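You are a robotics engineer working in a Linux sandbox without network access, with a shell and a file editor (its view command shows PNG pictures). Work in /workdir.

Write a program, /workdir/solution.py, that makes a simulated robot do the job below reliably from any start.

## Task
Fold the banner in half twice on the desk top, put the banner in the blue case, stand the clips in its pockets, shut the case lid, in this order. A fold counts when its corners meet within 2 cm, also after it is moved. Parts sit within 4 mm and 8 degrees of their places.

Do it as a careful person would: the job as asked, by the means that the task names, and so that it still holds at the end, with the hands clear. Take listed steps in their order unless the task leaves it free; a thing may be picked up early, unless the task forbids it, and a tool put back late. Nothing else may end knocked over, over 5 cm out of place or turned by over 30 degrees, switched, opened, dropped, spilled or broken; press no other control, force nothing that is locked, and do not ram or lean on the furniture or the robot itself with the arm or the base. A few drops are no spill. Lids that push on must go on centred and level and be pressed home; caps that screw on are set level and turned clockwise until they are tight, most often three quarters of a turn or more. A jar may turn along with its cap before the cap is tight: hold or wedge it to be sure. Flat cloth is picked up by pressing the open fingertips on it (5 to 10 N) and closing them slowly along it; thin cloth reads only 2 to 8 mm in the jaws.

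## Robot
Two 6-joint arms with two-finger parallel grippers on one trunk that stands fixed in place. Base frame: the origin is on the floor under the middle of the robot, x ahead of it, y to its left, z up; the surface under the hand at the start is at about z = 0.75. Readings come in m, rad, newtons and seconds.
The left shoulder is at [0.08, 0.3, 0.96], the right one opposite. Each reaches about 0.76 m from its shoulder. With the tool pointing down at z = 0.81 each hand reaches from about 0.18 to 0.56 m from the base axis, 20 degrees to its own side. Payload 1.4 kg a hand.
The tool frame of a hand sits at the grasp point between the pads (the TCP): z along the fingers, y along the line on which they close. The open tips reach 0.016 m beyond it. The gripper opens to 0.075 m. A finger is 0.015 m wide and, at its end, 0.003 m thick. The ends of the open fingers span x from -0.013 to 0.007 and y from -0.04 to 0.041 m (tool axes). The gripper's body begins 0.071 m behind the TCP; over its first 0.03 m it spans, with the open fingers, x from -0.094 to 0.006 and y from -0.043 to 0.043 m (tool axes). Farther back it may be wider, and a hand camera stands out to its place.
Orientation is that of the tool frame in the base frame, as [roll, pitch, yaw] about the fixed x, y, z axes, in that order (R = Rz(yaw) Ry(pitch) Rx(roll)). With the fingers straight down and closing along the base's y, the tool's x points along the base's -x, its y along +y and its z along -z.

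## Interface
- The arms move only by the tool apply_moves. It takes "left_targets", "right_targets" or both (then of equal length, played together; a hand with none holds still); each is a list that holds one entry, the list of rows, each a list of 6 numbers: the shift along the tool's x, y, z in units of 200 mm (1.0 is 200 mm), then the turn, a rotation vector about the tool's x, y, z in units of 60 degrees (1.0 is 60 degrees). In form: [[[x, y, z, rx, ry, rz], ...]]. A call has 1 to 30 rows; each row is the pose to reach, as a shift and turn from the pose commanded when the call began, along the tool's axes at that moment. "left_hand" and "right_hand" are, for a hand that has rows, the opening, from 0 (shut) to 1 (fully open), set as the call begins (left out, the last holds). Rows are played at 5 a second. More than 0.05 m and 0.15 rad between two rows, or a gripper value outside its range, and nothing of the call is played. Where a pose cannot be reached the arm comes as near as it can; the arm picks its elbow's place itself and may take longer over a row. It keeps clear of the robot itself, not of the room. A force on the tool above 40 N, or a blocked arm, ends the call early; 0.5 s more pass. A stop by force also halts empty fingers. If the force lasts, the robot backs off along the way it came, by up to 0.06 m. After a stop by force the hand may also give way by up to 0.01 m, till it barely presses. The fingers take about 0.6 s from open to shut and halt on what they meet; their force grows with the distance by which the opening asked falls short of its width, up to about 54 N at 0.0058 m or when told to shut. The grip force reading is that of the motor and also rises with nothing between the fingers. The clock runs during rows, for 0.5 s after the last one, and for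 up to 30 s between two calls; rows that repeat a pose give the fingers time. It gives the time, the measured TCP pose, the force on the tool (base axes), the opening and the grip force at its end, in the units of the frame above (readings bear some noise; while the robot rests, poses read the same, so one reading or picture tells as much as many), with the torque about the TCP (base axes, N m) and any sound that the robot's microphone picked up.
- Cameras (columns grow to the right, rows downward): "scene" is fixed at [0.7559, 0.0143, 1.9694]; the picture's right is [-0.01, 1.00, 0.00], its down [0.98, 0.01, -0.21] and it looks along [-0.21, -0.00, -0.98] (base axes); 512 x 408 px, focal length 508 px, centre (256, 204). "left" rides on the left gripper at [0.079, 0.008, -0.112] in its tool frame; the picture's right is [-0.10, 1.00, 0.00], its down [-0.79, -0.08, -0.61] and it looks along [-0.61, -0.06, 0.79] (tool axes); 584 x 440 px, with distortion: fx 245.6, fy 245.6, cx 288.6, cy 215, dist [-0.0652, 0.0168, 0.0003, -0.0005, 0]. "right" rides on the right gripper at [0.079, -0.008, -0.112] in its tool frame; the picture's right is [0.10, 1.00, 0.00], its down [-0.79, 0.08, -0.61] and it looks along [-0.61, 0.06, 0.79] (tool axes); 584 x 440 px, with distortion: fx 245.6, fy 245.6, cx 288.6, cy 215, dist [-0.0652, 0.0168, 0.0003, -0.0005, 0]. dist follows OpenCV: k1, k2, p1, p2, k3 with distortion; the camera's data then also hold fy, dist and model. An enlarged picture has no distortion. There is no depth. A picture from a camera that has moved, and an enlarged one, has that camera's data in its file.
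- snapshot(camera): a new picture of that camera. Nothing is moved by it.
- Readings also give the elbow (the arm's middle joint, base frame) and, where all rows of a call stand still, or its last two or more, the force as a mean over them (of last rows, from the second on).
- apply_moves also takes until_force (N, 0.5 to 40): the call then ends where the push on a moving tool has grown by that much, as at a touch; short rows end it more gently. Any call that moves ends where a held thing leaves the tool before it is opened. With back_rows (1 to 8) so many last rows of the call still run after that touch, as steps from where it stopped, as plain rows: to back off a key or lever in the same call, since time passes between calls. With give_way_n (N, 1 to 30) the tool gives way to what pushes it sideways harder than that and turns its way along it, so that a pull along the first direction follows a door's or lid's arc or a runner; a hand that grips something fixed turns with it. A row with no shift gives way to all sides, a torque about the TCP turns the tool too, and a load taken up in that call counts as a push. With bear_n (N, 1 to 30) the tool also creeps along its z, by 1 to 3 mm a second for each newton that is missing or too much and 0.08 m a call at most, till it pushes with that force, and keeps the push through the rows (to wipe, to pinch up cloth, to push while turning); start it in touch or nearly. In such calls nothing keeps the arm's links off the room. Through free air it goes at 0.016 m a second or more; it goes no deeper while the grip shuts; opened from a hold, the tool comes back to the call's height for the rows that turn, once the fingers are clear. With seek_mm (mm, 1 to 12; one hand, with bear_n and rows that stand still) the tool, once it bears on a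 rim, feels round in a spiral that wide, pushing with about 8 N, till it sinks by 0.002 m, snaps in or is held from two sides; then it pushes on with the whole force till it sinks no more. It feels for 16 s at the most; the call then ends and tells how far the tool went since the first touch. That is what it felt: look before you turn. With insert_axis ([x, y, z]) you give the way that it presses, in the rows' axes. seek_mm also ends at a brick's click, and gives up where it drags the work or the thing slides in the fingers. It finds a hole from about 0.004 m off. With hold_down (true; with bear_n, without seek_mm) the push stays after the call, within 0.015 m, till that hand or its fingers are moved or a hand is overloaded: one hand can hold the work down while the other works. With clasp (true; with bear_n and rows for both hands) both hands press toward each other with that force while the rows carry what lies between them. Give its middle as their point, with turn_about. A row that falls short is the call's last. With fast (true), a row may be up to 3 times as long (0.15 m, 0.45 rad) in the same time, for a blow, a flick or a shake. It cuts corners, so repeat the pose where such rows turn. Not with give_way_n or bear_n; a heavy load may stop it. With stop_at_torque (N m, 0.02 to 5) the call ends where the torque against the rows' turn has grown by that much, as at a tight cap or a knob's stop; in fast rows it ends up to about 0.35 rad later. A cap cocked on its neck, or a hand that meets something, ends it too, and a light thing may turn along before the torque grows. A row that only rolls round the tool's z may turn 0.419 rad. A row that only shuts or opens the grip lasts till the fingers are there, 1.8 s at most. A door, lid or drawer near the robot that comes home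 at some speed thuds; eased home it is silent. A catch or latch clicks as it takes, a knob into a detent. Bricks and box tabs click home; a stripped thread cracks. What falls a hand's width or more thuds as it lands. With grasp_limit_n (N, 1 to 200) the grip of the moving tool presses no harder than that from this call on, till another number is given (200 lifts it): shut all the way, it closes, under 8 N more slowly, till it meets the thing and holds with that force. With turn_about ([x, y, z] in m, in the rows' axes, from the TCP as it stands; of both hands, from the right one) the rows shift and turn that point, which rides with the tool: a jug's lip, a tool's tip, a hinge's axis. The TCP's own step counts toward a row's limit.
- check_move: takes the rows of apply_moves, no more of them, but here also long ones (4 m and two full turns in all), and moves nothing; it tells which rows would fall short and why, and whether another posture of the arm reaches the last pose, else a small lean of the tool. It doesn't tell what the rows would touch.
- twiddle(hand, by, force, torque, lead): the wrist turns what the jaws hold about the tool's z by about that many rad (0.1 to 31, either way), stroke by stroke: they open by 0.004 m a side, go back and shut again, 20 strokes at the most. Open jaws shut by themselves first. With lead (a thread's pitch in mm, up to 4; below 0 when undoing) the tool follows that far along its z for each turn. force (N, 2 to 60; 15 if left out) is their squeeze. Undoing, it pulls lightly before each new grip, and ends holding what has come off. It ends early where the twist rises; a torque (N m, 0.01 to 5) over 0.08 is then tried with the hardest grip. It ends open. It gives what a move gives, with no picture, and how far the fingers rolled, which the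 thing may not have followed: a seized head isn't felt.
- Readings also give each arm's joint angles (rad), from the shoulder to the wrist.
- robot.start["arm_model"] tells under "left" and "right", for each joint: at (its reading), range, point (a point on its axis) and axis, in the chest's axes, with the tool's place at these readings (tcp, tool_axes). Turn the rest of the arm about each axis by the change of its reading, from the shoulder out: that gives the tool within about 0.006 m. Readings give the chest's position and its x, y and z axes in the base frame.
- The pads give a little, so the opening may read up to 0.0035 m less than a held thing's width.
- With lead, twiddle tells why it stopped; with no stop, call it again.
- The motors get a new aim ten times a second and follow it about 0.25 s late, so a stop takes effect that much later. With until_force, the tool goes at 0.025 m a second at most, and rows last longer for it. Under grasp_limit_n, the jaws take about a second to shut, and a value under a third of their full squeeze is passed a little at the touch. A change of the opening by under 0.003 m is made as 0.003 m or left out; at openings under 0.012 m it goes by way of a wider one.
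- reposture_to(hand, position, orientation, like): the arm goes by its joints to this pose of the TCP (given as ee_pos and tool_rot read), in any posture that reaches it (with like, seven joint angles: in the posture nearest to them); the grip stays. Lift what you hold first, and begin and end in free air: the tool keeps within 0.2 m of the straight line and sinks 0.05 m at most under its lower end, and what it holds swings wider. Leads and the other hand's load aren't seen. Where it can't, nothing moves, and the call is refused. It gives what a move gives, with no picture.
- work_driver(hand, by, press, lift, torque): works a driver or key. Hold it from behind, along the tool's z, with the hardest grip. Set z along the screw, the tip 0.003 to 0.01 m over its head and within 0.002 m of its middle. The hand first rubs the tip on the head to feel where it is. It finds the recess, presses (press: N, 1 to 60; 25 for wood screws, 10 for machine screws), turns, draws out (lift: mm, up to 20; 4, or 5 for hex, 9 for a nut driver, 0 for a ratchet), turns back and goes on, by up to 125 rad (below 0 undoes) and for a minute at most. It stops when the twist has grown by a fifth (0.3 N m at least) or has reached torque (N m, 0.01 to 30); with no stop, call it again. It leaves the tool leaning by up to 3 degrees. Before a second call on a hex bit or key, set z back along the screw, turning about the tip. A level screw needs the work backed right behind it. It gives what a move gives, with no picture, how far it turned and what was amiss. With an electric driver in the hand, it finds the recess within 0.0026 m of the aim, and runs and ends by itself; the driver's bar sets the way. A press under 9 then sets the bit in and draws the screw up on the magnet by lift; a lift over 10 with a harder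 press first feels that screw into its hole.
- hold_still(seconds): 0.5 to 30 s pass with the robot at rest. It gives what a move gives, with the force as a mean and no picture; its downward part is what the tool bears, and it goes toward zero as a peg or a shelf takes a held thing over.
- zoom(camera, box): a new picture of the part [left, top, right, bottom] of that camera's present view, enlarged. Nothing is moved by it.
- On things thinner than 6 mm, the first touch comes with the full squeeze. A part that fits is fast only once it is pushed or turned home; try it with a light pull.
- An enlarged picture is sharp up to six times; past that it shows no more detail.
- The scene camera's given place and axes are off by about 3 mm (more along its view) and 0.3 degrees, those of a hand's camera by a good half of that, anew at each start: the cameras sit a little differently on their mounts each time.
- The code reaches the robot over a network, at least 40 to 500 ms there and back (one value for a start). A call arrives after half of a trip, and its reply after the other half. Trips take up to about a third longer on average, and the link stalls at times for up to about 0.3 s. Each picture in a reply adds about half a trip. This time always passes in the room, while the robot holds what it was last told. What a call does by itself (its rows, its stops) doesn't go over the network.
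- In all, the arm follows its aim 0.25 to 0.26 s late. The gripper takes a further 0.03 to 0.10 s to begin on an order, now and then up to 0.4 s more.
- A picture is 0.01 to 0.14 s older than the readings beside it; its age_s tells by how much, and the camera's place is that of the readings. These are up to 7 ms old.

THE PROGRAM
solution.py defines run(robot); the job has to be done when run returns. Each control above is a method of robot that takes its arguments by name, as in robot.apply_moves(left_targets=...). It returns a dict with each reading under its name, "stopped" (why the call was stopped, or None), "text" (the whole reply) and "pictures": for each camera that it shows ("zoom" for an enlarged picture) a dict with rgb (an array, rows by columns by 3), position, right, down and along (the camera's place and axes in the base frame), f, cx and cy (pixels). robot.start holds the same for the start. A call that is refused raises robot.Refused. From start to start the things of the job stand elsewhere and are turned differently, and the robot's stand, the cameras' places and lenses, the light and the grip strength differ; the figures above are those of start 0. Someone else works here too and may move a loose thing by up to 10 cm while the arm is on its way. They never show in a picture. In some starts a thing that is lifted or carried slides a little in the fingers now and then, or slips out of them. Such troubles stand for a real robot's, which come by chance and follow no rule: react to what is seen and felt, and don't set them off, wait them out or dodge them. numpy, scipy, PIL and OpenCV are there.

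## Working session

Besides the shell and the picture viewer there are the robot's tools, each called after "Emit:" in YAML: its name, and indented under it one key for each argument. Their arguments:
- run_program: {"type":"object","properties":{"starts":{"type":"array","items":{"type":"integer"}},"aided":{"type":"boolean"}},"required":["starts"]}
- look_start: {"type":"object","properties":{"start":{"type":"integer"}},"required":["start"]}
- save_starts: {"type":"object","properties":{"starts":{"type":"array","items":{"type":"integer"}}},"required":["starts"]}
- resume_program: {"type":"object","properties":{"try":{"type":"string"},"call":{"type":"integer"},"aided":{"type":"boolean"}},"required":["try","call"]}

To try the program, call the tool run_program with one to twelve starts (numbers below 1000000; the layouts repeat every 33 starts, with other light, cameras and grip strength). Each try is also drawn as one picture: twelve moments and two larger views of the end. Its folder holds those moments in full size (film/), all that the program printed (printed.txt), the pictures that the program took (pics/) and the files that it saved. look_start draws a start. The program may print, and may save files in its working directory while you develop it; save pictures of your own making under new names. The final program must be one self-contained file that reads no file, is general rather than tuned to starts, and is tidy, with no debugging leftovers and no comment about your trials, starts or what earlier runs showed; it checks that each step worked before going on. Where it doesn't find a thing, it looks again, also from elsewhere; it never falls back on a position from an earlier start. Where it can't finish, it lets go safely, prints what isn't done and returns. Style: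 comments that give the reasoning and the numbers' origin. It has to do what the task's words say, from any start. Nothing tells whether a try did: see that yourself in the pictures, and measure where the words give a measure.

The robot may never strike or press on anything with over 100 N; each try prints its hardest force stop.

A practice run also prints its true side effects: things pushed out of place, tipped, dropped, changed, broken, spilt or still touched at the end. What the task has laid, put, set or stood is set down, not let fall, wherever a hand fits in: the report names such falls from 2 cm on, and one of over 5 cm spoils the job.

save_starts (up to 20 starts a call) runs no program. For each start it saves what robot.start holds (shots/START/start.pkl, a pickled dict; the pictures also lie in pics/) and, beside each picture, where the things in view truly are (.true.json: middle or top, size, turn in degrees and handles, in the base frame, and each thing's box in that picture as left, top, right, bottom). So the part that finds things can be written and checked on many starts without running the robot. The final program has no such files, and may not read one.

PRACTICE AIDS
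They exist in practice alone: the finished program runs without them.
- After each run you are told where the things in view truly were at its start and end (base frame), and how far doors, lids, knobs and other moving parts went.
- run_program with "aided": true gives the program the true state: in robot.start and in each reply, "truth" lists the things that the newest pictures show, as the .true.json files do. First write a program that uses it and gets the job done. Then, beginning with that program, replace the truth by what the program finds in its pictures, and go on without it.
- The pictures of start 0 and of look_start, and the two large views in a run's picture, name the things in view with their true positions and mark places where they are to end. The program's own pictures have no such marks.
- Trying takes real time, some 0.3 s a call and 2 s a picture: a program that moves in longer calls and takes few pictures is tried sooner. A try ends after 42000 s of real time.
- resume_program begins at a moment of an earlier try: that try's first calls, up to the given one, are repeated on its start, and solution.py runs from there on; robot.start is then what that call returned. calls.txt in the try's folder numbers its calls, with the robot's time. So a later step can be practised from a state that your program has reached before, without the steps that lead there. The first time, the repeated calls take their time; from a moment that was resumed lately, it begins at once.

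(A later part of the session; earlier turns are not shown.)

```bash
cd /workdir; cat src/10_motion.py
```

```text
import re
from contextlib import suppress
from copy import copy
from functools import lru_cache
from itertools import chain, islice, product

import numpy as np
import cv2
from scipy import ndimage
from scipy.optimize import least_squares
from scipy.spatial.transform import Rotation

# ---------------------------------------------------------------------------------------------
# Geometry of the arms
# ---------------------------------------------------------------------------------------------

HANDS = ("left", "right")
SIDE = {"left": 1.0, "right": -1.0}
OTHER = {"left": "right", "right": "left"}
DESK_Z = 0.75
TIP = 0.016  # the fingertips reach this far beyond the TCP
FULL_GAP = 0.075
ROW_TIME, LONGEST_ROW = 0.2, 0.125
UP = np.array([0.0, 0.0, 1.0])
POINTING_DOWN = np.diag([-1.0, 1.0, -1.0])

# Link sizes and joint ranges, read off robot.start["arm_model"].
ARM_ROOT = {hand: np.array([0.06, 0.3 * SIDE[hand]]) for hand in HANDS}
SHOULDER_OUT, SHOULDER_Z = 0.02, 0.96
UPPER_ARM, FOREARM, WRIST_LINK, ELBOW_ZERO = 0.264, 0.2523, 0.074, 0.240
WRIST_TO_TCP = np.array([0.0437, 0.0, 0.1664])
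JOINT_LOW = np.array([-2.58, -1.536, 0.30, -1.536, -1.536, -2.059])
JOINT_HIGH = np.array([2.58, 2.059, 3.054, 1.536, 1.536, 2.059])
# Where there is a choice the elbow is kept bent: stretched, its friction can read as a force of 40 N on the tool.
ELBOW_BENT = 0.58
MOST_TWIST = 1.92  # of the hand's yaw from the arm's own direction: the last joint's range, less a margin
# The joints' zero errors turn the hand everywhere, but were measured to shift it by under 2 mm at this place.
HOME = {hand: (np.array([0.397, 0.3 * SIDE[hand], 0.883]), POINTING_DOWN) for hand in HANDS}
# Friction stops each joint short of its command; this is four fifths of that angle, so as not to overshoot.
JOINT_DRAG = np.radians([0.25, 1.0, 0.8, 0.6, 0.35, 0.6])
# Spheres (x, y, z, radius in the tool's axes) round wrist, gripper, fingers and camera, sized from pictures.
HAND_SPHERES = np.array([[-0.044, 0, -0.166, 0.045], [-0.044, 0, -0.115, 0.052], [-0.04, 0.035, -0.07, 0.035],
                         [-0.04, -0.035, -0.07, 0.035], [-0.02, 0.035, -0.03, 0.022], [-0.02, -0.035, -0.03, 0.022],
                         [-0.003, 0.025, 0.004, 0.012], [-0.003, -0.025, 0.004, 0.012], [0.035, 0, -0.125, 0.022],
                         [0.079, 0, -0.112, 0.025]])
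# The robot refuses poses that it reckons too near to itself; these margins cover how its reckoning differs from the spheres.
ARM_ROOM, TRUNK_ROOM = 0.02, 0.015
# Reasons for a stop that a sticking joint can also set off.
FALSE_ALARMS = ("arm was blocked", "fell short")
LOST = "left the tool"  # cloth that only shifts between the fingers is reported so too; whether it is lost shows in the end


class Trouble(Exception):
    """A step failed in a way that the program cannot mend."""


def unit(v):
    return np.asarray(v, float) / (np.linalg.norm(v) + 1e-12)


def norm(v):
    return float(np.linalg.norm(v))


def wrap(angle, period=2 * np.pi):
    return (angle + period / 2) % period - period / 2


def bearing(v):
    return float(np.arctan2(v[1], v[0]))


def heading(angle):
    return np.array([np.cos(angle), np.sin(angle)])


def across(v):
    """The plane vector v turned a quarter turn to the left."""
    return np.array([-v[1], v[0]])


def at(xy, height):
    """The point this high above the desk."""
    return np.array([xy[0], xy[1], DESK_Z + height])


def turn(rotvec):
    return cv2.Rodrigues(np.asarray(rotvec, float))[0]


def yawed(yaw):
    return turn(UP * yaw)


def turn_between(a, b):
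    """Rotation vector, in base axes, that takes orientation a to b."""
    return Rotation.from_matrix(b @ a.T).as_rotvec()


def tool(yaw, tilt=0.0, toward=None):
    """Fingers down, closing across the direction yaw, then swung out by tilt toward a bearing."""
    toward = yaw if toward is None else toward
    axis = np.array([np.sin(toward), -np.cos(toward), 0.0])
    return turn(axis * tilt) @ turn(UP * yaw) @ POINTING_DOWN


def outward(hand, point):
    """The bearing of a point as seen from the arm's first joint."""
    return bearing(np.asarray(point)[:2] - ARM_ROOT[hand])


def joints_for(hand, position, axes):
    """Inverse kinematics: the six joint angles, and by how far (m) the pose is beyond the stretched arm."""
    wrist = position - axes @ WRIST_TO_TCP
    swing = outward(hand, wrist)
    local = turn(-UP * swing) @ axes
    sideways = np.arcsin(np.clip(local[1, 2], -1, 1))
    pitch = np.arctan2(local[0, 2], local[2, 2]) % (2 * np.pi)
    roll = bearing(((turn([0, pitch, 0]) @ turn([-sideways, 0, 0])).T @ local)[:, 0])
    out = norm(wrist[:2] - ARM_ROOT[hand]) - SHOULDER_OUT - WRIST_LINK * np.sin(pitch)
    up = wrist[2] - SHOULDER_Z - WRIST_LINK * np.cos(pitch)
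    span = np.hypot(out, up)
    bend = np.arccos(np.clip((span**2 - UPPER_ARM**2 - FOREARM**2) / (2 * UPPER_ARM * FOREARM), -1, 1))
    shoulder = np.arctan2(out, up) - np.arctan2(FOREARM * np.sin(bend), UPPER_ARM + FOREARM * np.cos(bend))
    elbow = bend + ELBOW_ZERO
    joints = np.array([swing, shoulder, elbow, wrap(pitch - shoulder - elbow), sideways, roll])
    return joints, max(0.0, span - UPPER_ARM - FOREARM)


def pose_for(hand, joints):
    """Forward kinematics."""
    swing, shoulder, elbow, wrist, sideways, roll = joints
    slopes = np.array([shoulder, shoulder + elbow - ELBOW_ZERO, shoulder + elbow + wrist])
    links = np.array([UPPER_ARM, FOREARM, WRIST_LINK])
    centre = np.append(ARM_ROOT[hand] + heading(swing) * (SHOULDER_OUT + links @ np.sin(slopes)),
                       SHOULDER_Z + links @ np.cos(slopes))
    axes = turn(UP * swing) @ turn([0, slopes[2], 0]) @ turn([-sideways, 0, 0]) @ turn(UP * roll)
    return centre + axes @ WRIST_TO_TCP, axes


def jacobian(hand, joints):
    """Shift and turn of the tool (rows) for each joint (columns)."""
    position, axes = pose_for(hand, joints)
    nudged = [pose_for(hand, joints + 1e-5 * step) for step in np.eye(6)]
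    return np.array([np.append(p - position, turn_between(axes, r)) for p, r in nudged]).T / 1e-5


def joint_room(hand, position, axes, elbow=ELBOW_BENT):
    """How far (rad) the joint nearest to a limit stays from it at this pose; below 0 if out of reach."""
    joints, beyond = joints_for(hand, position, axes)
    return float(min(*(joints - JOINT_LOW), *(JOINT_HIGH - joints), joints[2] - elbow)) - 10 * beyond


def blend(a, b, share):
    return a[0] + (b[0] - a[0]) * share, turn(turn_between(a[1], b[1]) * share) @ a[1]


def stride(a, b):
    """The distance between two poses; as in a row's limits, 3 rad count as a metre."""
    return max(norm(b[0] - a[0]), norm(turn_between(a[1], b[1])) / 3)


def within_reach(hand, pose, elbow=0.0):
    """The pose, with the fingers swung outward as far as it takes to keep the joints off their limits."""
    point, axes = pose
    pivot = np.append(-across(heading(outward(hand, point))), 0)
    best, most = pose, -np.inf
    for tilt in np.arange(0, 1.2, 0.03):
        leaning = turn(pivot * tilt) @ axes
        room = joint_room(hand, point, leaning, elbow)
        if room > 0.05:
            return point, leaning
        if room > most + 0.01:
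            best, most = (point, leaning), room
    return best


def swung(hand, a, b, share):
    """A pose between a and b on an arc round the arm's root, on which no joint turns the long way round."""
    polar = [np.array([outward(hand, p), norm(p[:2] - ARM_ROOT[hand]), p[2]]) for p, _ in (a, b)]
    swing, radius, z = polar[0] + share * (polar[1] - polar[0])
    joints = [joints_for(hand, *pose)[0] for pose in (a, b)]
    axes = pose_for(hand, joints[0] + share * (joints[1] - joints[0]))[1]
    return np.append(ARM_ROOT[hand] + radius * heading(swing), z), axes


def arm_spheres(hand, pose):
    """Middles and radii of spheres that hold the arm from the middle of the upper arm on."""
    point, axes = pose
    swing, shoulder, elbow, wrist = joints_for(hand, point, axes)[0][:4]

    def along(slope):
        return np.append(np.sin(slope) * heading(swing), np.cos(slope))

    joint = np.append(ARM_ROOT[hand] + SHOULDER_OUT * heading(swing), SHOULDER_Z) + UPPER_ARM * along(shoulder)
    forearm = joint + np.outer(np.linspace(0, FOREARM, 5), along(shoulder + elbow - ELBOW_ZERO))
    motor = point - axes @ WRIST_TO_TCP + 0.055 * along(shoulder + elbow + wrist - np.pi / 2)
    middles = np.vstack([forearm, motor, point + HAND_SPHERES[:, :3] @ axes.T, joint - 0.1 * along(shoulder)])
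    return middles, np.concatenate([[0.071] + [0.05] * 4, [0.042], HAND_SPHERES[:, 3], [0.045]])


def between_spheres(some, others):
    return float((np.linalg.norm(some[0][:, None] - others[0], axis=-1) - some[1][:, None] - others[1]).min())


def between_arms(poses):
    """How far the two arms stay from each other."""
    return between_spheres(*(arm_spheres(hand, poses[hand]) for hand in HANDS))


def off_trunk(hand, pose):
    """How far the hand stays from the beam that carries the arms, whose size is that which check_move keeps off."""
    middles, radii = arm_spheres(hand, pose)
    return float((np.linalg.norm(np.maximum(np.abs(middles) - [0.166, 0.44, 0.871], 0), axis=1) - radii).min())


def off_desk(hand, pose):
    """How far the gripper's body and the camera stay above the desk."""
    middles, radii = arm_spheres(hand, pose)
    return float((middles[:, 2] - radii)[radii >= 0.025].min() - DESK_Z)


def yaw_of(axes):
    """The yaw that tool() was given, for a tool that leans by less than a quarter turn."""
    lean = np.cross(axes[:, 2], -UP)
    return bearing(turn(unit(lean) * np.arccos(np.clip(-axes[2, 2], -1, 1))) @ -axes[:, 0])


def upright(hand, point, yaw=None, room=0.15):
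    """The pose at a point with the fingers as near to vertical as the reach allows."""
    point, out = np.array(point, float), outward(hand, point)
    yaw = out if yaw is None else out + np.clip(wrap(yaw - out), -1.8, 1.8)
    poses = [(point, tool(yaw, tilt, out)) for tilt in np.arange(0, 1.6, 0.04)]
    rooms = [min(joint_room(hand, *pose), room) for pose in poses]
    return poses[int(np.argmax(rooms))]


def fingertips(pose):
    return pose[0] + TIP * pose[1][:, 2]


def fingertips_at(hand, point, axes):
    """The pose with the fingertips at a point, its axes turned and swung outward no more than the joints require."""
    out = outward(hand, point)
    twist = wrap(yaw_of(axes) - out)
    axes = yawed(np.clip(twist, -MOST_TWIST, MOST_TWIST) - twist) @ axes
    best, most = None, -np.inf
    for tilt in np.arange(0, 1.6, 0.04):
        leaning = turn(np.append(-across(heading(out)), 0) * tilt) @ axes
        pose = point - TIP * leaning[:, 2], leaning
        room = joint_room(hand, *pose)
        if room > 0.11:
            return pose
        if room > most + 0.01:
            best, most = pose, room
    return best


def both_at(places, axes):
    """Poses for both hands' fingertips at these places, leaning apart as far as the arms need room."""
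    pivot = np.append(across(unit((places["left"] - places["right"])[:2])), 0)
    best, most = None, -np.inf
    for lean in np.arange(0, 0.71, 0.1):
        poses = {hand: fingertips_at(hand, places[hand], turn(pivot * lean * SIDE[hand]) @ axes[hand]) for hand in HANDS}
        room = between_arms(poses)
        if room > ARM_ROOM:
            return poses
        if room > most:
            best, most = poses, room
    return best


class Arms:
    """Moves the hands to true poses in the base frame, making up for the joints' zero errors and friction."""

    def __init__(self, robot):
        self.robot = robot
        self.state = robot.start
        self.zero_error = {hand: np.zeros(6) for hand in HANDS}
        self.shift = {hand: np.zeros(3) for hand in HANDS}
        self.sent, self.aim, self.lead = {}, {}, {}
        self.clicks, self.adrift = 0, set()
        for hand in HANDS:
            self.take_reading_as_aim(hand)

    def reading(self, hand):
        axes = Rotation.from_euler("xyz", self.state[hand + "_tool_rot"]).as_matrix()
        return np.array(self.state[hand + "_ee_pos"]), axes

    def joints(self, hand):
        return joints_for(hand, *self.reading(hand))[0] + self.zero_error[hand]

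    def joints_at(self, hand, pose):
        return joints_for(hand, pose[0] - self.shift[hand], pose[1])[0]

    def pose(self, hand, joints=None):
        point, axes = pose_for(hand, self.joints(hand) if joints is None else joints)
        return point + self.shift[hand], axes

    def gap(self, hand):
        return self.state[hand + "_finger_gap"]

    def set_zero_error(self, hand, zero_error):
        aim = self.joints_at(hand, self.aim[hand]) + zero_error - self.zero_error[hand]
        self.zero_error[hand] = zero_error
        self.shift[hand] = HOME[hand][0] - pose_for(hand, joints_for(hand, *HOME[hand])[0] + zero_error)[0]
        self.aim[hand] = self.pose(hand, aim)

    def take_reading_as_aim(self, hand):
        self.sent[hand], self.aim[hand], self.lead[hand] = self.reading(hand), self.pose(hand), np.zeros(6)

    def regain(self, hand):
        """Rows count from the commanded pose, which is only roughly known after a stop: this sets it anew, in free air."""
        if hand in self.adrift:
            point, axes = self.sent[hand]
            with suppress(self.robot.Refused):
                self.state = self.robot.reposture_to(hand=hand, position=point.tolist(), like=list(self.state[hand + "_joint angles"]),
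                                                     orientation=Rotation.from_matrix(axes).as_euler("xyz").tolist())
                self.adrift.remove(hand)

    def _commands(self, hand, poses):
        """The poses to ask for: each joint's command leads by its drag in the direction in which it moves."""
        commands, before = [], self.joints_at(hand, self.aim[hand])
        for pose in poses:
            joints, lead = self.joints_at(hand, pose), self.lead[hand]
            self.lead[hand] = np.clip(lead + 3 * (joints - before), np.minimum(lead, -JOINT_DRAG), np.maximum(lead, JOINT_DRAG))
            commands.append(pose_for(hand, np.clip(joints + self.lead[hand] - self.zero_error[hand], JOINT_LOW, JOINT_HIGH)))
            before = joints
        return commands

    def _play(self, rows, gaps=None, **options):
        """One call of apply_moves. Returns why it ended early, if it did."""
        commands = {hand: self._commands(hand, poses) for hand, poses in rows.items()}
        for hand, poses in commands.items():
            origin, axes = self.sent[hand]
            options[hand + "_targets"] = [[
                (axes.T @ (p - origin) / 0.2).tolist() + (axes.T @ turn_between(axes, r) / (np.pi / 3)).tolist()
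                for p, r in poses]]
            if max(map(stride, [self.sent[hand]] + poses, poses)) > 0.049:
                options["fast"] = True
        for hand, gap in (gaps or {}).items():
            options[hand + "_hand"] = float(np.clip(gap / FULL_GAP, 0, 1))
        try:
            self.state = self.robot.apply_moves(**options)
        except self.robot.Refused as refusal:
            log('REFUSED', refusal)
            return f"refused: {refusal}"
        self.clicks += "click" in self.state["text"]
        stopped = self.state["stopped"]
        short = re.search(r"out of reach.*?row (\d+)", self.state["text"])
        if short and not stopped:
            stopped = f"fell short in row {short[1]}"
        for hand in HANDS if stopped else ():
            # A stop also makes an idle hand's present place its command.
            self.take_reading_as_aim(hand)
            self.adrift.add(hand)
        for hand in () if stopped else rows:
            self.sent[hand], self.aim[hand] = commands[hand][-1], rows[hand][-1]
        return stopped

    def follow(self, paths, speed=0.2, gaps=None, wait=0, **options):
        """Move the hands in step through their waypoints; speed is in m/s, or a list with one for each leg."""
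        legs = len(next(iter(paths.values())))
        rows = {hand: [] for hand in paths}
        for leg, pace in enumerate(np.broadcast_to(speed, legs)):
            ends = {hand: (path[leg - 1] if leg else self.aim[hand], path[leg]) for hand, path in paths.items()}
            count = max(1, int(np.ceil(max(stride(*pair) for pair in ends.values()) / (ROW_TIME * pace))))
            shares = np.arange(1, count + 1) / count
            if leg == legs - 1 and pace > 0.15:
                shares = np.insert(shares, -1, 1 - 0.25 / count)  # a gentle stop, as the wrist trails
            for hand, pair in ends.items():
                rows[hand] += [within_reach(hand, blend(*pair, share)) for share in shares]
        return self.play(rows, gaps, wait, **options)

    def play(self, rows, gaps=None, wait=0, despite=FALSE_ALARMS, **options):
        """Any number of rows; a hand that has fewer waits for the other. A stop for a reason in despite is passed over once."""
        count = max(map(len, rows.values())) + wait
        steps = {hand: [self.aim[hand]] for hand in rows}
        for index in range(count):
            ends = {hand: (steps[hand][-1], poses[min(index, len(poses) - 1)]) for hand, poses in rows.items()}
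            parts = 1 + int(max(stride(*pair) for pair in ends.values()) / LONGEST_ROW)
            for hand, pair in ends.items():
                steps[hand] += [blend(*pair, part / parts) for part in range(1, parts + 1)]
        for first in range(1, len(next(iter(steps.values()))), 30):
            stopped = self._play({hand: poses[first:first + 30] for hand, poses in steps.items()}, gaps, **options)
            row = re.search(r"in row (\d+)", stopped or "")
            if row and any(reason in stopped for reason in despite):
                rest = {hand: poses[min(first + int(row[1]), len(poses)) - 1:] for hand, poses in steps.items()}
                return self.play(rest, gaps, despite=(), **options)
            if stopped:
                return stopped
        return None

    def go(self, hand, *waypoints, gap=None, **options):
        return self.follow({hand: list(waypoints)}, gaps=None if gap is None else {hand: gap}, **options)

    def grip(self, gaps, **options):
        return self.play({hand: [self.aim[hand]] for hand in gaps}, gaps, **options)

    def settle(self, hands, tolerance=0.001, tries=4):
        """Nudge the joints' commands till the hands, which must be free of contact, rest at their aims."""
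        for _ in range(tries):
            off = [hand for hand in hands if stride(self.pose(hand), self.aim[hand]) > tolerance]
            if not off:
                return
            for hand in off:
                miss = self.joints_at(hand, self.aim[hand]) - self.joints(hand)
                way = np.sign(miss)
                # A joint sticks till its command is a whole drag ahead; what it already has of that counts.
                lead = way * np.maximum(way * (self.lead[hand] + miss), 0.8 * JOINT_DRAG)
                self.lead[hand] = np.where(np.abs(miss) > 0.001, lead, self.lead[hand])
            self.play({hand: [self.aim[hand]] for hand in off})
```

```bash
cd /workdir; cat src/27_models.py src/50_cloth.py
```

```text
# ---------------------------------------------------------------------------------------------
# The case and the clips
# ---------------------------------------------------------------------------------------------

# The case's own frame lies on the desk under its middle, with x toward the hinge.
# The sizes were measured by fitting these boxes to pictures from many sides.
CASE_HALF, CASE_INSIDE, CASE_RIM, CASE_FLOOR = 0.1277, 0.125, 0.044, 0.004
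FRAME_TOP, DIVIDER_X = 0.015, (-0.0675, -0.0625)
BAY_X = (DIVIDER_X[1] + CASE_INSIDE) / 2  # the middle of the banner's part of the case
POCKET_X, POCKET_YS, POCKET_HALF = -0.0962, (-0.09, -0.03, 0.03, 0.09), (0.0137, 0.0212)
HINGE = np.array([0.131, 0.0, 0.046])
LID_OPEN, LID_LENGTH = np.radians(105), 0.258
TAB_END, TAB_HALF = 0.28, 0.03
CLIP_HALF, CLIP_HEIGHT, CLIP_WALL = (0.02, 0.0125), 0.03, 0.004


def case_body():
    """Floor, divider, walls, rounded corners and the grey frame. The pockets' edges show at the frame's top."""
    outer, inner, end, foot = CASE_HALF, CASE_INSIDE, 0.122, 0.004
    boxes = [([-inner, -inner, 0.003], [inner, inner, CASE_FLOOR], 1),
             ([DIVIDER_X[0], -inner, foot], [DIVIDER_X[1], inner, FRAME_TOP + 0.002], 1)]
    for near, far in ((-outer, -inner), (inner, outer)):
        boxes += [([near, -end, foot], [far, end, CASE_RIM], 1), ([-end, near, foot], [end, far, CASE_RIM], 1)]
    for x, y in product((-0.124, 0.124), repeat=2):
        boxes.append(([x - 0.0022, y - 0.0022, foot], [x + 0.0022, y + 0.0022, CASE_RIM], 1))
    front, back = POCKET_X - POCKET_HALF[0], POCKET_X + POCKET_HALF[0]
    for near, far in ((-inner, front), (back, DIVIDER_X[0])):
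        boxes.append(([near, -inner, CASE_FLOOR], [far, inner, FRAME_TOP], 0))
    cuts = [-inner] + [y + side * POCKET_HALF[1] for y in POCKET_YS for side in (-1, 1)] + [inner]
    boxes += [([front, cuts[k], CASE_FLOOR], [back, cuts[k + 1], FRAME_TOP], k % 2) for k in range(len(cuts) - 1)]
    return Solid.of(boxes, 0.007)


CASE_BODY = case_body()
# The lid as it lies when shut, seen from the hinge.
CASE_LID = Solid.of([([-LID_LENGTH, -0.1272, -0.002], [-0.001, 0.1272, 0.002], 1)], 0.007)


class Case:
    """Where the case stands and how far its lid is open."""

    def __init__(self, x, y, yaw, lid=LID_OPEN):
        self.place, self.yaw, self.lid = np.array([x, y]), yaw, lid

    def point(self, local):
        return at(self.place, 0) + np.asarray(local) @ yawed(self.yaw).T

    def local(self, points):
        return (np.asarray(points) - at(self.place, 0)) @ yawed(self.yaw)

    def solid(self):
        return (CASE_BODY + CASE_LID.placed(HINGE, turn([0, self.lid, 0]))).placed(at(self.place, 0), yawed(self.yaw))

    def on_lid(self, radius, y=0.0, above=0.0):
        """The point of the lid this far from the hinge."""
        return self.point(HINGE + turn([0, self.lid, 0]) @ [-radius, y, above])

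    def clearance(self, hand, pose, walls=True):
        """How far the arm stays from the lid, and from the case's body."""
        middles, radii = arm_spheres(hand, pose)
        local = self.local(middles)
        from_hinge = (local - HINGE) @ turn([0, self.lid, 0])
        beyond = [np.abs(from_hinge + [TAB_END / 2, 0, 0]) - [TAB_END / 2, CASE_HALF, 0.004]]
        if walls:
            beyond.append(np.abs(local) - [CASE_HALF, CASE_HALF, CASE_RIM])
        return float((np.linalg.norm(np.maximum(beyond, 0), axis=-1) - radii).min())


# A clip is a channel that is open upward and at its ends; its frame lies under its middle, x along it.
CLIP = Solid.of([([-CLIP_HALF[0], near, 0], [CLIP_HALF[0], far, top], 1) for near, far, top in (
    (-CLIP_HALF[1], CLIP_WALL - CLIP_HALF[1], CLIP_HEIGHT), (CLIP_HALF[1] - CLIP_WALL, CLIP_HALF[1], CLIP_HEIGHT),
    (CLIP_WALL - CLIP_HALF[1], CLIP_HALF[1] - CLIP_WALL, CLIP_WALL))], 0.003)
# ---------------------------------------------------------------------------------------------
# Handling cloth
# ---------------------------------------------------------------------------------------------

PINCH_DEPTH = 0.02  # the arm gives about 0.4 N for each millimetre, so this presses with some 8 N
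LAYER = 0.002  # the height of the cloth as it lies
# The jaws read up to 1 mm on nothing, about 2 mm on a pleat of one layer, 3 mm on one of two, and 12 mm if its top is flat.
PINCHED, TWO_LAYERS, WEDGED = 0.0011, 0.0025, 0.007
GATHERED = 0.036  # the banner bends no finer than every 21 mm, so a pleat takes up 42 mm; this leaves its foot a little open
NIP_HEIGHT = 0.0065  # of the fingertips over the flat cloth while they take a pleat that stands: well clear of the one, low on the other
SWING = 0.115  # of a shake: about the longest row that the arm takes
HANG_BACK = 0.065  # the banner hangs this far before the place to which its lower edge is drawn
# Kinds of pinch: the angle from a tip's inward direction at which the fingers best close, how far off that they may be,
# and what a radian off costs. Closing along an edge raises a pleat, which runs in from that edge as a fold does.
ROUGH = (0.0, 1.4, 1.0)
SPIKE = (np.pi / 2, 1.6, 1.5)
PLEAT = (np.pi / 2, 0.25, 5.0)
MIDDLE = (np.pi / 2, 0.1, 0.0)
PLEAT_INSET = 0.016  # the fingers' middle keeps this far inside an edge along which they close
# Openings: a small pinch takes no other layer of a heap along, a larger one more surely raises a loop from flat cloth.
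ON_HEAP, ON_TIP, ON_FLAT = 0.04, 0.048, 0.06


class Pinch:
    """A way for a hand to pinch the cloth at a tip of its outline.

    One fingertip stands on the cloth, the other on the desk just outside it. The hand follows inward as they close,
    so the first stays where it is and the second pushes all layers up between them.
    Closing across a tip, the hand stays where it is.
    """

    def __init__(self, hand, tip, yaw, tilt, opening):
        self.hand, self.tip, self.yaw, self.tilt, self.opening = hand, tip, yaw, tilt, opening
        closing = across(heading(yaw))
        self.closing = closing if closing @ tip.inward >= 0 else -closing
        straight = self.closing @ tip.inward
        self.scoop = min(1.0, np.sqrt(2) * straight) if straight > 0.25 else 0.0
        aside = min(PLEAT_INSET / np.sin(tip.angle / 2), 0.024) * (tip.inward - straight * self.closing)
        # The outer finger starts 7 mm outside the edge that it pushes.
        self.inset = self.scoop * (opening / 2 - 0.007) * self.closing + aside
        self.sweep = self.scoop * opening / 2 * self.closing
        self.cost = 0.0
        self.shift, self.depth = np.zeros(2), 0.0  # how far aside and down the hand aims while it presses
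        self.floor = 0.0  # the height that its fingertips read meanwhile
        self.stroke = GATHERED  # by how much the pressing fingers shut to raise a pleat

    @property
    def anchor(self):
        """The place on the cloth that the fingertips hold."""
        return self.tip.place + self.inset + self.sweep

    def keep_behind(self, edge):
        """Move in so that no finger goes over the desk's edge, where it would catch. Returns by how much."""
        short = max(0.0, edge + 0.015 + abs(self.closing[0]) * self.opening / 2 - self.tip.place[0] - self.inset[0])
        self.inset = self.inset + [short, 0]
        return short

    def pose(self, rise, shift=(0, 0), shut=0.0):
        """The pose with the fingertips this far above the desk, once the fingers have shut by that share."""
        # The inner fingertip stands higher by a layer, so that the outer one stays on the desk.
        lean = self.scoop * LAYER / max(self.opening * (1 - shut), 0.02)
        axes = turn(np.append(-across(self.closing), 0) * lean) @ tool(self.yaw, self.tilt)
        return at(self.tip.place + self.inset + shift + shut * self.sweep, rise) - TIP * axes[:, 2], axes


class Grasp:
    """Both hands holding the banner: their axes in a lane along x, how far left of its middle each is, the cloth's drop."""

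    def __init__(self, axes, lefts, drop):
        self.axes, self.lefts, self.drop = axes, lefts, drop

    @classmethod
    def of(cls, pinches, drop):
        """The grasp that keeps these pinches as they are to the cloth."""
        end = Lane.behind([p.tip for p in pinches])
        return cls({p.hand: tool(p.yaw - end.slant, p.tilt) for p in pinches},
                   {p.hand: (p.anchor - end.origin) @ end.left - 0.001 * SIDE[p.hand] for p in pinches}, drop)

    @property
    def span(self):
        return self.lefts["left"] - self.lefts["right"]

    def spanning(self, span):
        return Grasp(self.axes, {hand: left + SIDE[hand] * (span - self.span) / 2 for hand, left in self.lefts.items()}, self.drop)

    def turned(self, slant, lean):
        return {hand: yawed(slant) @ turn([0, lean, 0]) @ axes for hand, axes in self.axes.items()}

    def poses(self, lane, ahead, height, lean=0.0):
        """The hands' poses at a station: this far along a lane and above the desk, the wrists leaning ahead by so much."""
        return both_at({hand: at(lane.point(ahead, left), height) for hand, left in self.lefts.items()}, self.turned(lane.slant, lean))


class ClothPlanner(Crew):
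    """Chooses pinches and lanes that the arms can manage. Costs count roughly in radians of awkwardness."""

    def pinch_choices(self, hand, tip, opening, kind=None):
        """The pinches that the arm can make at a tip, best first. A narrow tip is simply taken between the fingers."""
        best, leeway, price = kind or (ROUGH if tip.angle > np.radians(50) else SPIKE)
        out, choices = outward(hand, tip.place), []
        askews = [askew for askew in np.arange(-7, 9) * np.pi / 16 if abs(abs(askew) - best) < leeway]
        for askew, side in product(askews, (-1, 1)):
            yaw, off = out + wrap(bearing(tip.inward) + askew + side * np.pi / 2 - out), abs(askew) - best
            for tilt in (0, 0.15, 0.3, 0.45, 0.6, 0.75, -0.2, -0.4) if abs(yaw - out) < JOINT_HIGH[5] else ():
                pinch = Pinch(hand, tip, yaw, tilt, opening)
                pinch.cost = price * abs(off) + 0.2 * abs(yaw - out) + 2 * abs(tilt) + 40 * pinch.keep_behind(self.edge)
                if self.can_make(pinch):
                    choices.append(pinch)
        return sorted(choices, key=lambda pinch: pinch.cost)

    def can_make(self, pinch):
        hand, down = pinch.hand, pinch.pose(0)
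        return (all(joint_room(hand, *pose) > 0.08 for pose in (pinch.pose(-0.015, shut=1), pinch.pose(0.04), down))
                and off_trunk(hand, pinch.pose(-PINCH_DEPTH)) > TRUNK_ROOM - 0.005 and self.case.clearance(hand, down) > 0.01
                and off_desk(hand, down) > 0.008
                and min(self.case.clearance(hand, pose, walls=False) for pose in (down, pinch.pose(0.1))) > 0.03)

    def pairs(self, tips, *how):
        """The two hands' pinches at these tips that leave room between the arms, best first, one for each pair of yaws."""
        choices, yaws = [self.pinch_choices(hand, tip, *how) for hand, tip in zip(HANDS, tips)], set()
        for pair in sorted(product(*choices), key=pinching_cost)[:1500]:
            if (pair[0].yaw, pair[1].yaw) not in yaws and all(
                    between_arms({p.hand: p.pose(rise, shut=shut) for p in pair}) > ARM_ROOM for rise, shut in ((0, 1), (0.05, 0))):
                yaws.add((pair[0].yaw, pair[1].yaw))
                yield pair

    def best_pair(self, ends, *how):
        """The best pinches at any of these pairs of tips, or None."""
        return min((pair for tips in ends for pair in islice(self.pairs(tips, *how), 1)), key=pinching_cost, default=None)

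    def lanes(self, widths, depth, slants, backs=(0.06,)):
        """Lanes between the case and the row of clips for a cloth with this near and far width and this depth.

        It stays behind the desk's edge by one of backs, and as far from the robot's beam, which the hands' cameras would meet.
        """
        beside, lanes = self.case.place[1] + CASE_HALF, []
        for slant, back in product(slants, backs):
            spots = np.array([Lane([0, 0], slant).point(ahead, side * width / 2) for ahead, width in zip((0, depth), widths) for side in (1, -1)])
            for apart in np.arange(0.025, max(0.59 - np.ptp(spots[:, 1]), 0.05), 0.03):
                origin = [max(self.edge, 0.23) + back, beside + apart] - spots.min(0)
                lanes.append(Lane(origin, slant, 12 * max(0.0, 0.08 - apart) + 0.2 * abs(slant)))
        return sorted(lanes, key=lambda lane: lane.cost)

    def strain(self, grasp, lane, ahead, height, lean=0.0):
        """What a station costs: much where room is lacking, and a little where the hands have to leave the grasp's axes."""
        poses = grasp.poses(lane, ahead, height, lean)
        lacks, bent = [ARM_ROOM - between_arms(poses)], 0.0
        for hand, axes in grasp.turned(lane.slant, lean).items():
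            pose = poses[hand]
            lacks += [TRUNK_ROOM - off_trunk(hand, pose), 0.012 - off_desk(hand, pose), 0.1 * (0.05 - joint_room(hand, *pose)),
                      0.03 - self.case.clearance(hand, pose, walls=False), 0.015 - self.case.clearance(hand, pose)]
            bent += norm(turn_between(pose[1], axes))
        return 200 * np.maximum(lacks, 0).sum() + bent * (1.5 if height < 0.03 else 0.2)

    def best_lane(self, grasp, lanes, stations, onward, least=np.inf):
        """The cheapest lane, or None if none costs under least, and its cost.

        For a lane, stations gives those on the way to it, and onward the cost of the next step there.
        """
        best = None
        for lane in lanes:
            cost = lane.cost
            for station in stations(lane):
                cost += self.strain(grasp, *station) if cost < least else 0
            cost += onward(lane) if cost < least else 0
            if cost < least:
                best, least = lane, cost
        return best, least


def pinching_cost(pinches):
    return sum(pinch.cost for pinch in pinches) if pinches else 10.0


class ClothHands(ClothPlanner):
    """The moves that spreading, folding and stowing have in common."""

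    def holds(self, hand, least=0.0004):
        """Whether the jaws are shut on cloth; a pinch may have crept down to its last layer."""
        return least < self.arms.gap(hand) < 0.025

    def look(self):
        self.park()
        views = map(self.eyes.banner, chain([None], self.other_views()))
        view = next((view for view in views if view.found), None)
        if view is None:
            raise Trouble("the banner is not to be seen on the desk")
        dbg_view(view, self)
        return view

    def hover(self, pinches):
        """Bring the opened fingers over the places of these pinches. Returns whether they got there."""
        return not self.travel({p.hand: p.pose(0.04) for p in pinches}, {p.hand: p.opening for p in pinches}, 0.12, wait=1)

    def pinch(self, pinch):
        """Make this pinch; if it comes up empty or wedged, it is made once more, larger. Returns whether it holds."""
        arms, hand = self.arms, pinch.hand
        if not self.hover([pinch]):
            return False
        stopped = self.press_and_close(pinch)
        if not (stopped or PINCHED < arms.gap(hand) < WEDGED):
            vars(pinch).update(vars(Pinch(hand, pinch.tip, pinch.yaw, pinch.tilt, min(pinch.opening + 0.015, FULL_GAP))))
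            pinch.inset = pinch.inset + 0.012 * pinch.tip.inward
            pinch.keep_behind(self.edge)
            arms.grip({hand: pinch.opening})
            arms.go(hand, pinch.pose(0.04), speed=0.1, wait=1)
            self.press_and_close(pinch)
        return self.holds(hand, PINCHED)

    def press(self, pinches):
        """Press the fingertips down from just above. Returns why it was stopped, if it was."""
        arms = self.arms
        stopped, paths = arms.follow({p.hand: [p.pose(0.014)] for p in pinches}, 0.1, wait=1), {}
        for p in pinches:
            # Going on the same way, the joints keep the same lag, so what is off here can be taken out on the way down.
            lag = p.pose(0.014)[0] - arms.pose(p.hand)[0]
            # By the joints' stiffness, fingers that slope outward give more and slide that way: the hand aims deeper and back.
            out = heading(outward(p.hand, p.tip.place))
            slope = max(0.0, tool(p.yaw, p.tilt)[:2, 2] @ out)
            depth, touch = PINCH_DEPTH * (1 + 1.3 * slope), min(lag[2], 0)
            p.shift, p.depth = lag[:2] - min(1.9 * slope, 0.7) * depth * out, depth - touch
            paths[p.hand] = [p.pose(touch, lag[:2]), p.pose(-p.depth, p.shift)]
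        # Any faster, the touch itself can read as 40 N.
        return stopped or arms.follow(paths, 0.04)

    def gather(self, pinches, shares):
        """Press the fingertips down and shut them in steps, by these shares. Returns why it was stopped, if it was."""
        stopped = self.press(pinches)
        dbg_pinch(self, pinches, 'press')
        for share in () if stopped else shares:
            stopped = self.arms.play({p.hand: [p.pose(-p.depth, p.shift, share)] for p in pinches},
                                     {p.hand: p.opening * (1 - share) for p in pinches}, grasp_limit_n=30)
            stopped = None if stopped and LOST in stopped else stopped
            if stopped:
                break
        dbg_pinch(self, pinches, 'shut')
        return stopped

    def press_and_close(self, pinch):
        """From just above: press, shut the fingers and lift a little. Returns why it was stopped, if it was."""
        stopped = self.gather([pinch], (1 / 3, 2 / 3, 1))
        self.arms.go(pinch.hand, pinch.pose(0.025, shut=1), gap=0, speed=0.12, wait=1, despite=FALSE_ALARMS + (LOST,))
        dbg_pinch(self, [pinch], 'up')
        return stopped

    def pleat(self, pinches):
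        """Raise a pleat in flat cloth at each of these pinches and take it. Returns whether all hands hold one.

        Pressing fingers that shut all the way would push its sides over each other, and one would end up the longer.
        So they gather only as much as stands up well, rise off the flat cloth and take it by its sides.
        """
        if not self.hover(pinches) or self.gather(pinches, np.array([0.5, 1]) * pinches[0].stroke / pinches[0].opening):
            return False
        for p in pinches:
            # The pleat stands between the fingers, wherever these have drifted to.
            off = self.arms.pose(p.hand)[0] - p.pose(0)[0]
            p.inset, p.sweep, p.floor = p.inset + off[:2], np.zeros(2), off[2]
        return self.nip(pinches)

    def nip(self, pinches):
        """Shut the fingers on the pleats that stand between them; where one is missed, once more and lower."""
        arms, empty = self.arms, pinches
        for height in (NIP_HEIGHT, NIP_HEIGHT / 3):
            gaps = {p.hand: p.opening - p.stroke for p in empty}
            arms.follow({p.hand: [p.pose(p.floor + height)] for p in empty}, 0.06, gaps, despite=FALSE_ALARMS + (LOST,))
            arms.settle(gaps, 0.002, 3)
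            dbg_nip(self, empty, 'risen')
            arms.grip(dict.fromkeys(gaps, 0.0), despite=(LOST,))
            dbg_nip(self, empty, 'nipped')
            empty = [p for p in empty if not self.holds(p.hand, PINCHED)]
            if not empty:
                return all(arms.gap(p.hand) < WEDGED for p in pinches)
        return False

    def release(self, ways, opening=0.06):
        """Open the fingers, each hand going its way meanwhile so that the pinched loop can unroll there, and lift them."""
        arms, starts = self.arms, dict(self.arms.aim)
        for share in (0.5, 1):
            # Where the closing line slopes, the hand rises by what the lower finger would sink.
            shifts = {hand: share * opening / 2 * np.append(way, abs(starts[hand][1][2, 1])) for hand, way in ways.items()}
            arms.play({hand: [within_reach(hand, (starts[hand][0] + shift, starts[hand][1]), ELBOW_BENT)] for hand, shift in shifts.items()},
                      dict.fromkeys(ways, share * opening), despite=FALSE_ALARMS + (LOST,))
        arms.follow({hand: [within_reach(hand, raised(arms.aim[hand], 0.05), ELBOW_BENT)] for hand in ways}, 0.1)

    def let_go(self):
        """Set down what the hands hold, in the middle of the free desk if it hangs from them, and draw them back."""
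        arms = self.arms
        holding = [hand for hand in HANDS if self.holds(hand)]
        if any(fingertips(arms.pose(hand))[2] > DESK_Z + 0.045 for hand in holding):
            self.park([hand for hand in HANDS if hand not in holding])
            lane = Lane([max(self.edge + 0.1, 0.32), self.case.place[1] + 0.38], 0.0)
            height = max(arms.aim[hand][0][2] for hand in holding) - DESK_Z
            grasp = Grasp(dict.fromkeys(HANDS, POINTING_DOWN), {hand: 0.11 * SIDE[hand] for hand in HANDS}, height)
            path = [grasp.poses(lane, 0.12 * (1 - share), share * height + 0.015) for share in (0.8, 0.4, 0)]
            arms.follow({hand: [poses[hand] for poses in path] for hand in holding}, 0.2)
        shut = [hand for hand in HANDS if arms.gap(hand) < 0.025 and stride(arms.aim[hand], PARKED[hand]) > 0.01]
        if shut:
            arms.grip(dict.fromkeys(shut, 0.04))
        self.park()

    def carry(self, stations, speed=0.2, **options):
        """Both hands through a list of pairs of poses. Returns whether both still hold."""
        stopped = self.arms.follow({hand: [station[hand] for station in stations] for hand in HANDS}, speed, **options)
        return not stopped and all(map(self.holds, HANDS))

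    def span(self):
        return norm(fingertips(self.arms.pose("left")) - fingertips(self.arms.pose("right")))

    def hands_lane(self):
        """The lane that starts midway between the hands, square to the line through them."""
        left, right = (fingertips(self.arms.aim[hand])[:2] for hand in HANDS)
        return Lane((left + right) / 2, wrap(bearing(left - right) - np.pi / 2))

    def hang(self, grasp, lane, ahead, height, speed=0.25):
        """Lift what both hands hold off the desk to a station, turning the pair as they go. Returns whether they hold."""
        starts = [fingertips(self.arms.aim[hand]) for hand in HANDS]
        middle, slant = (starts[0] + starts[1]) / 2, self.hands_lane().slant
        goal = at(lane.point(ahead, np.mean(list(grasp.lefts.values()))), height)
        spans = [norm((starts[0] - starts[1])[:2]), grasp.span]
        before = {hand: yawed(-slant) @ self.arms.aim[hand][1] for hand in HANDS}
        stations = []
        for share in np.linspace(0, 1, 7)[1:]:
            # The pair turns before it is high, where the forearms would be in each other's way.
            turned = min(1.0, 1.5 * share)
            way = Lane((middle + (goal - middle) * share)[:2], slant + (lane.slant - slant) * turned)
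            axes = {hand: turn(turn_between(before[hand], grasp.axes[hand]) * turned) @ before[hand] for hand in HANDS}
            lefts = {hand: SIDE[hand] * np.interp(share, [0, 1], spans) / 2 for hand in HANDS}
            stations.append(Grasp(axes, lefts, 0).poses(way, 0, middle[2] - DESK_Z + (goal[2] - middle[2]) * share**0.8))
        return self.carry(stations, speed)

    def shake(self, swings):
        """Rows to and fro are near the second sway of the hanging cloth: it whips, and layers that cling fall open."""
        rows = {hand: [within_reach(hand, (self.arms.aim[hand][0] + swing * share, self.arms.aim[hand][1]))
                       for share in (1, 0) * 5] for hand, swing in swings.items()}
        return not self.arms.play(rows, wait=8) and all(map(self.holds, swings))

    def shake_out(self, lane):
        return self.shake({hand: np.append(SWING * lane.ahead - 0.005 * SIDE[hand] * lane.left, -0.02) for hand in HANDS})
```

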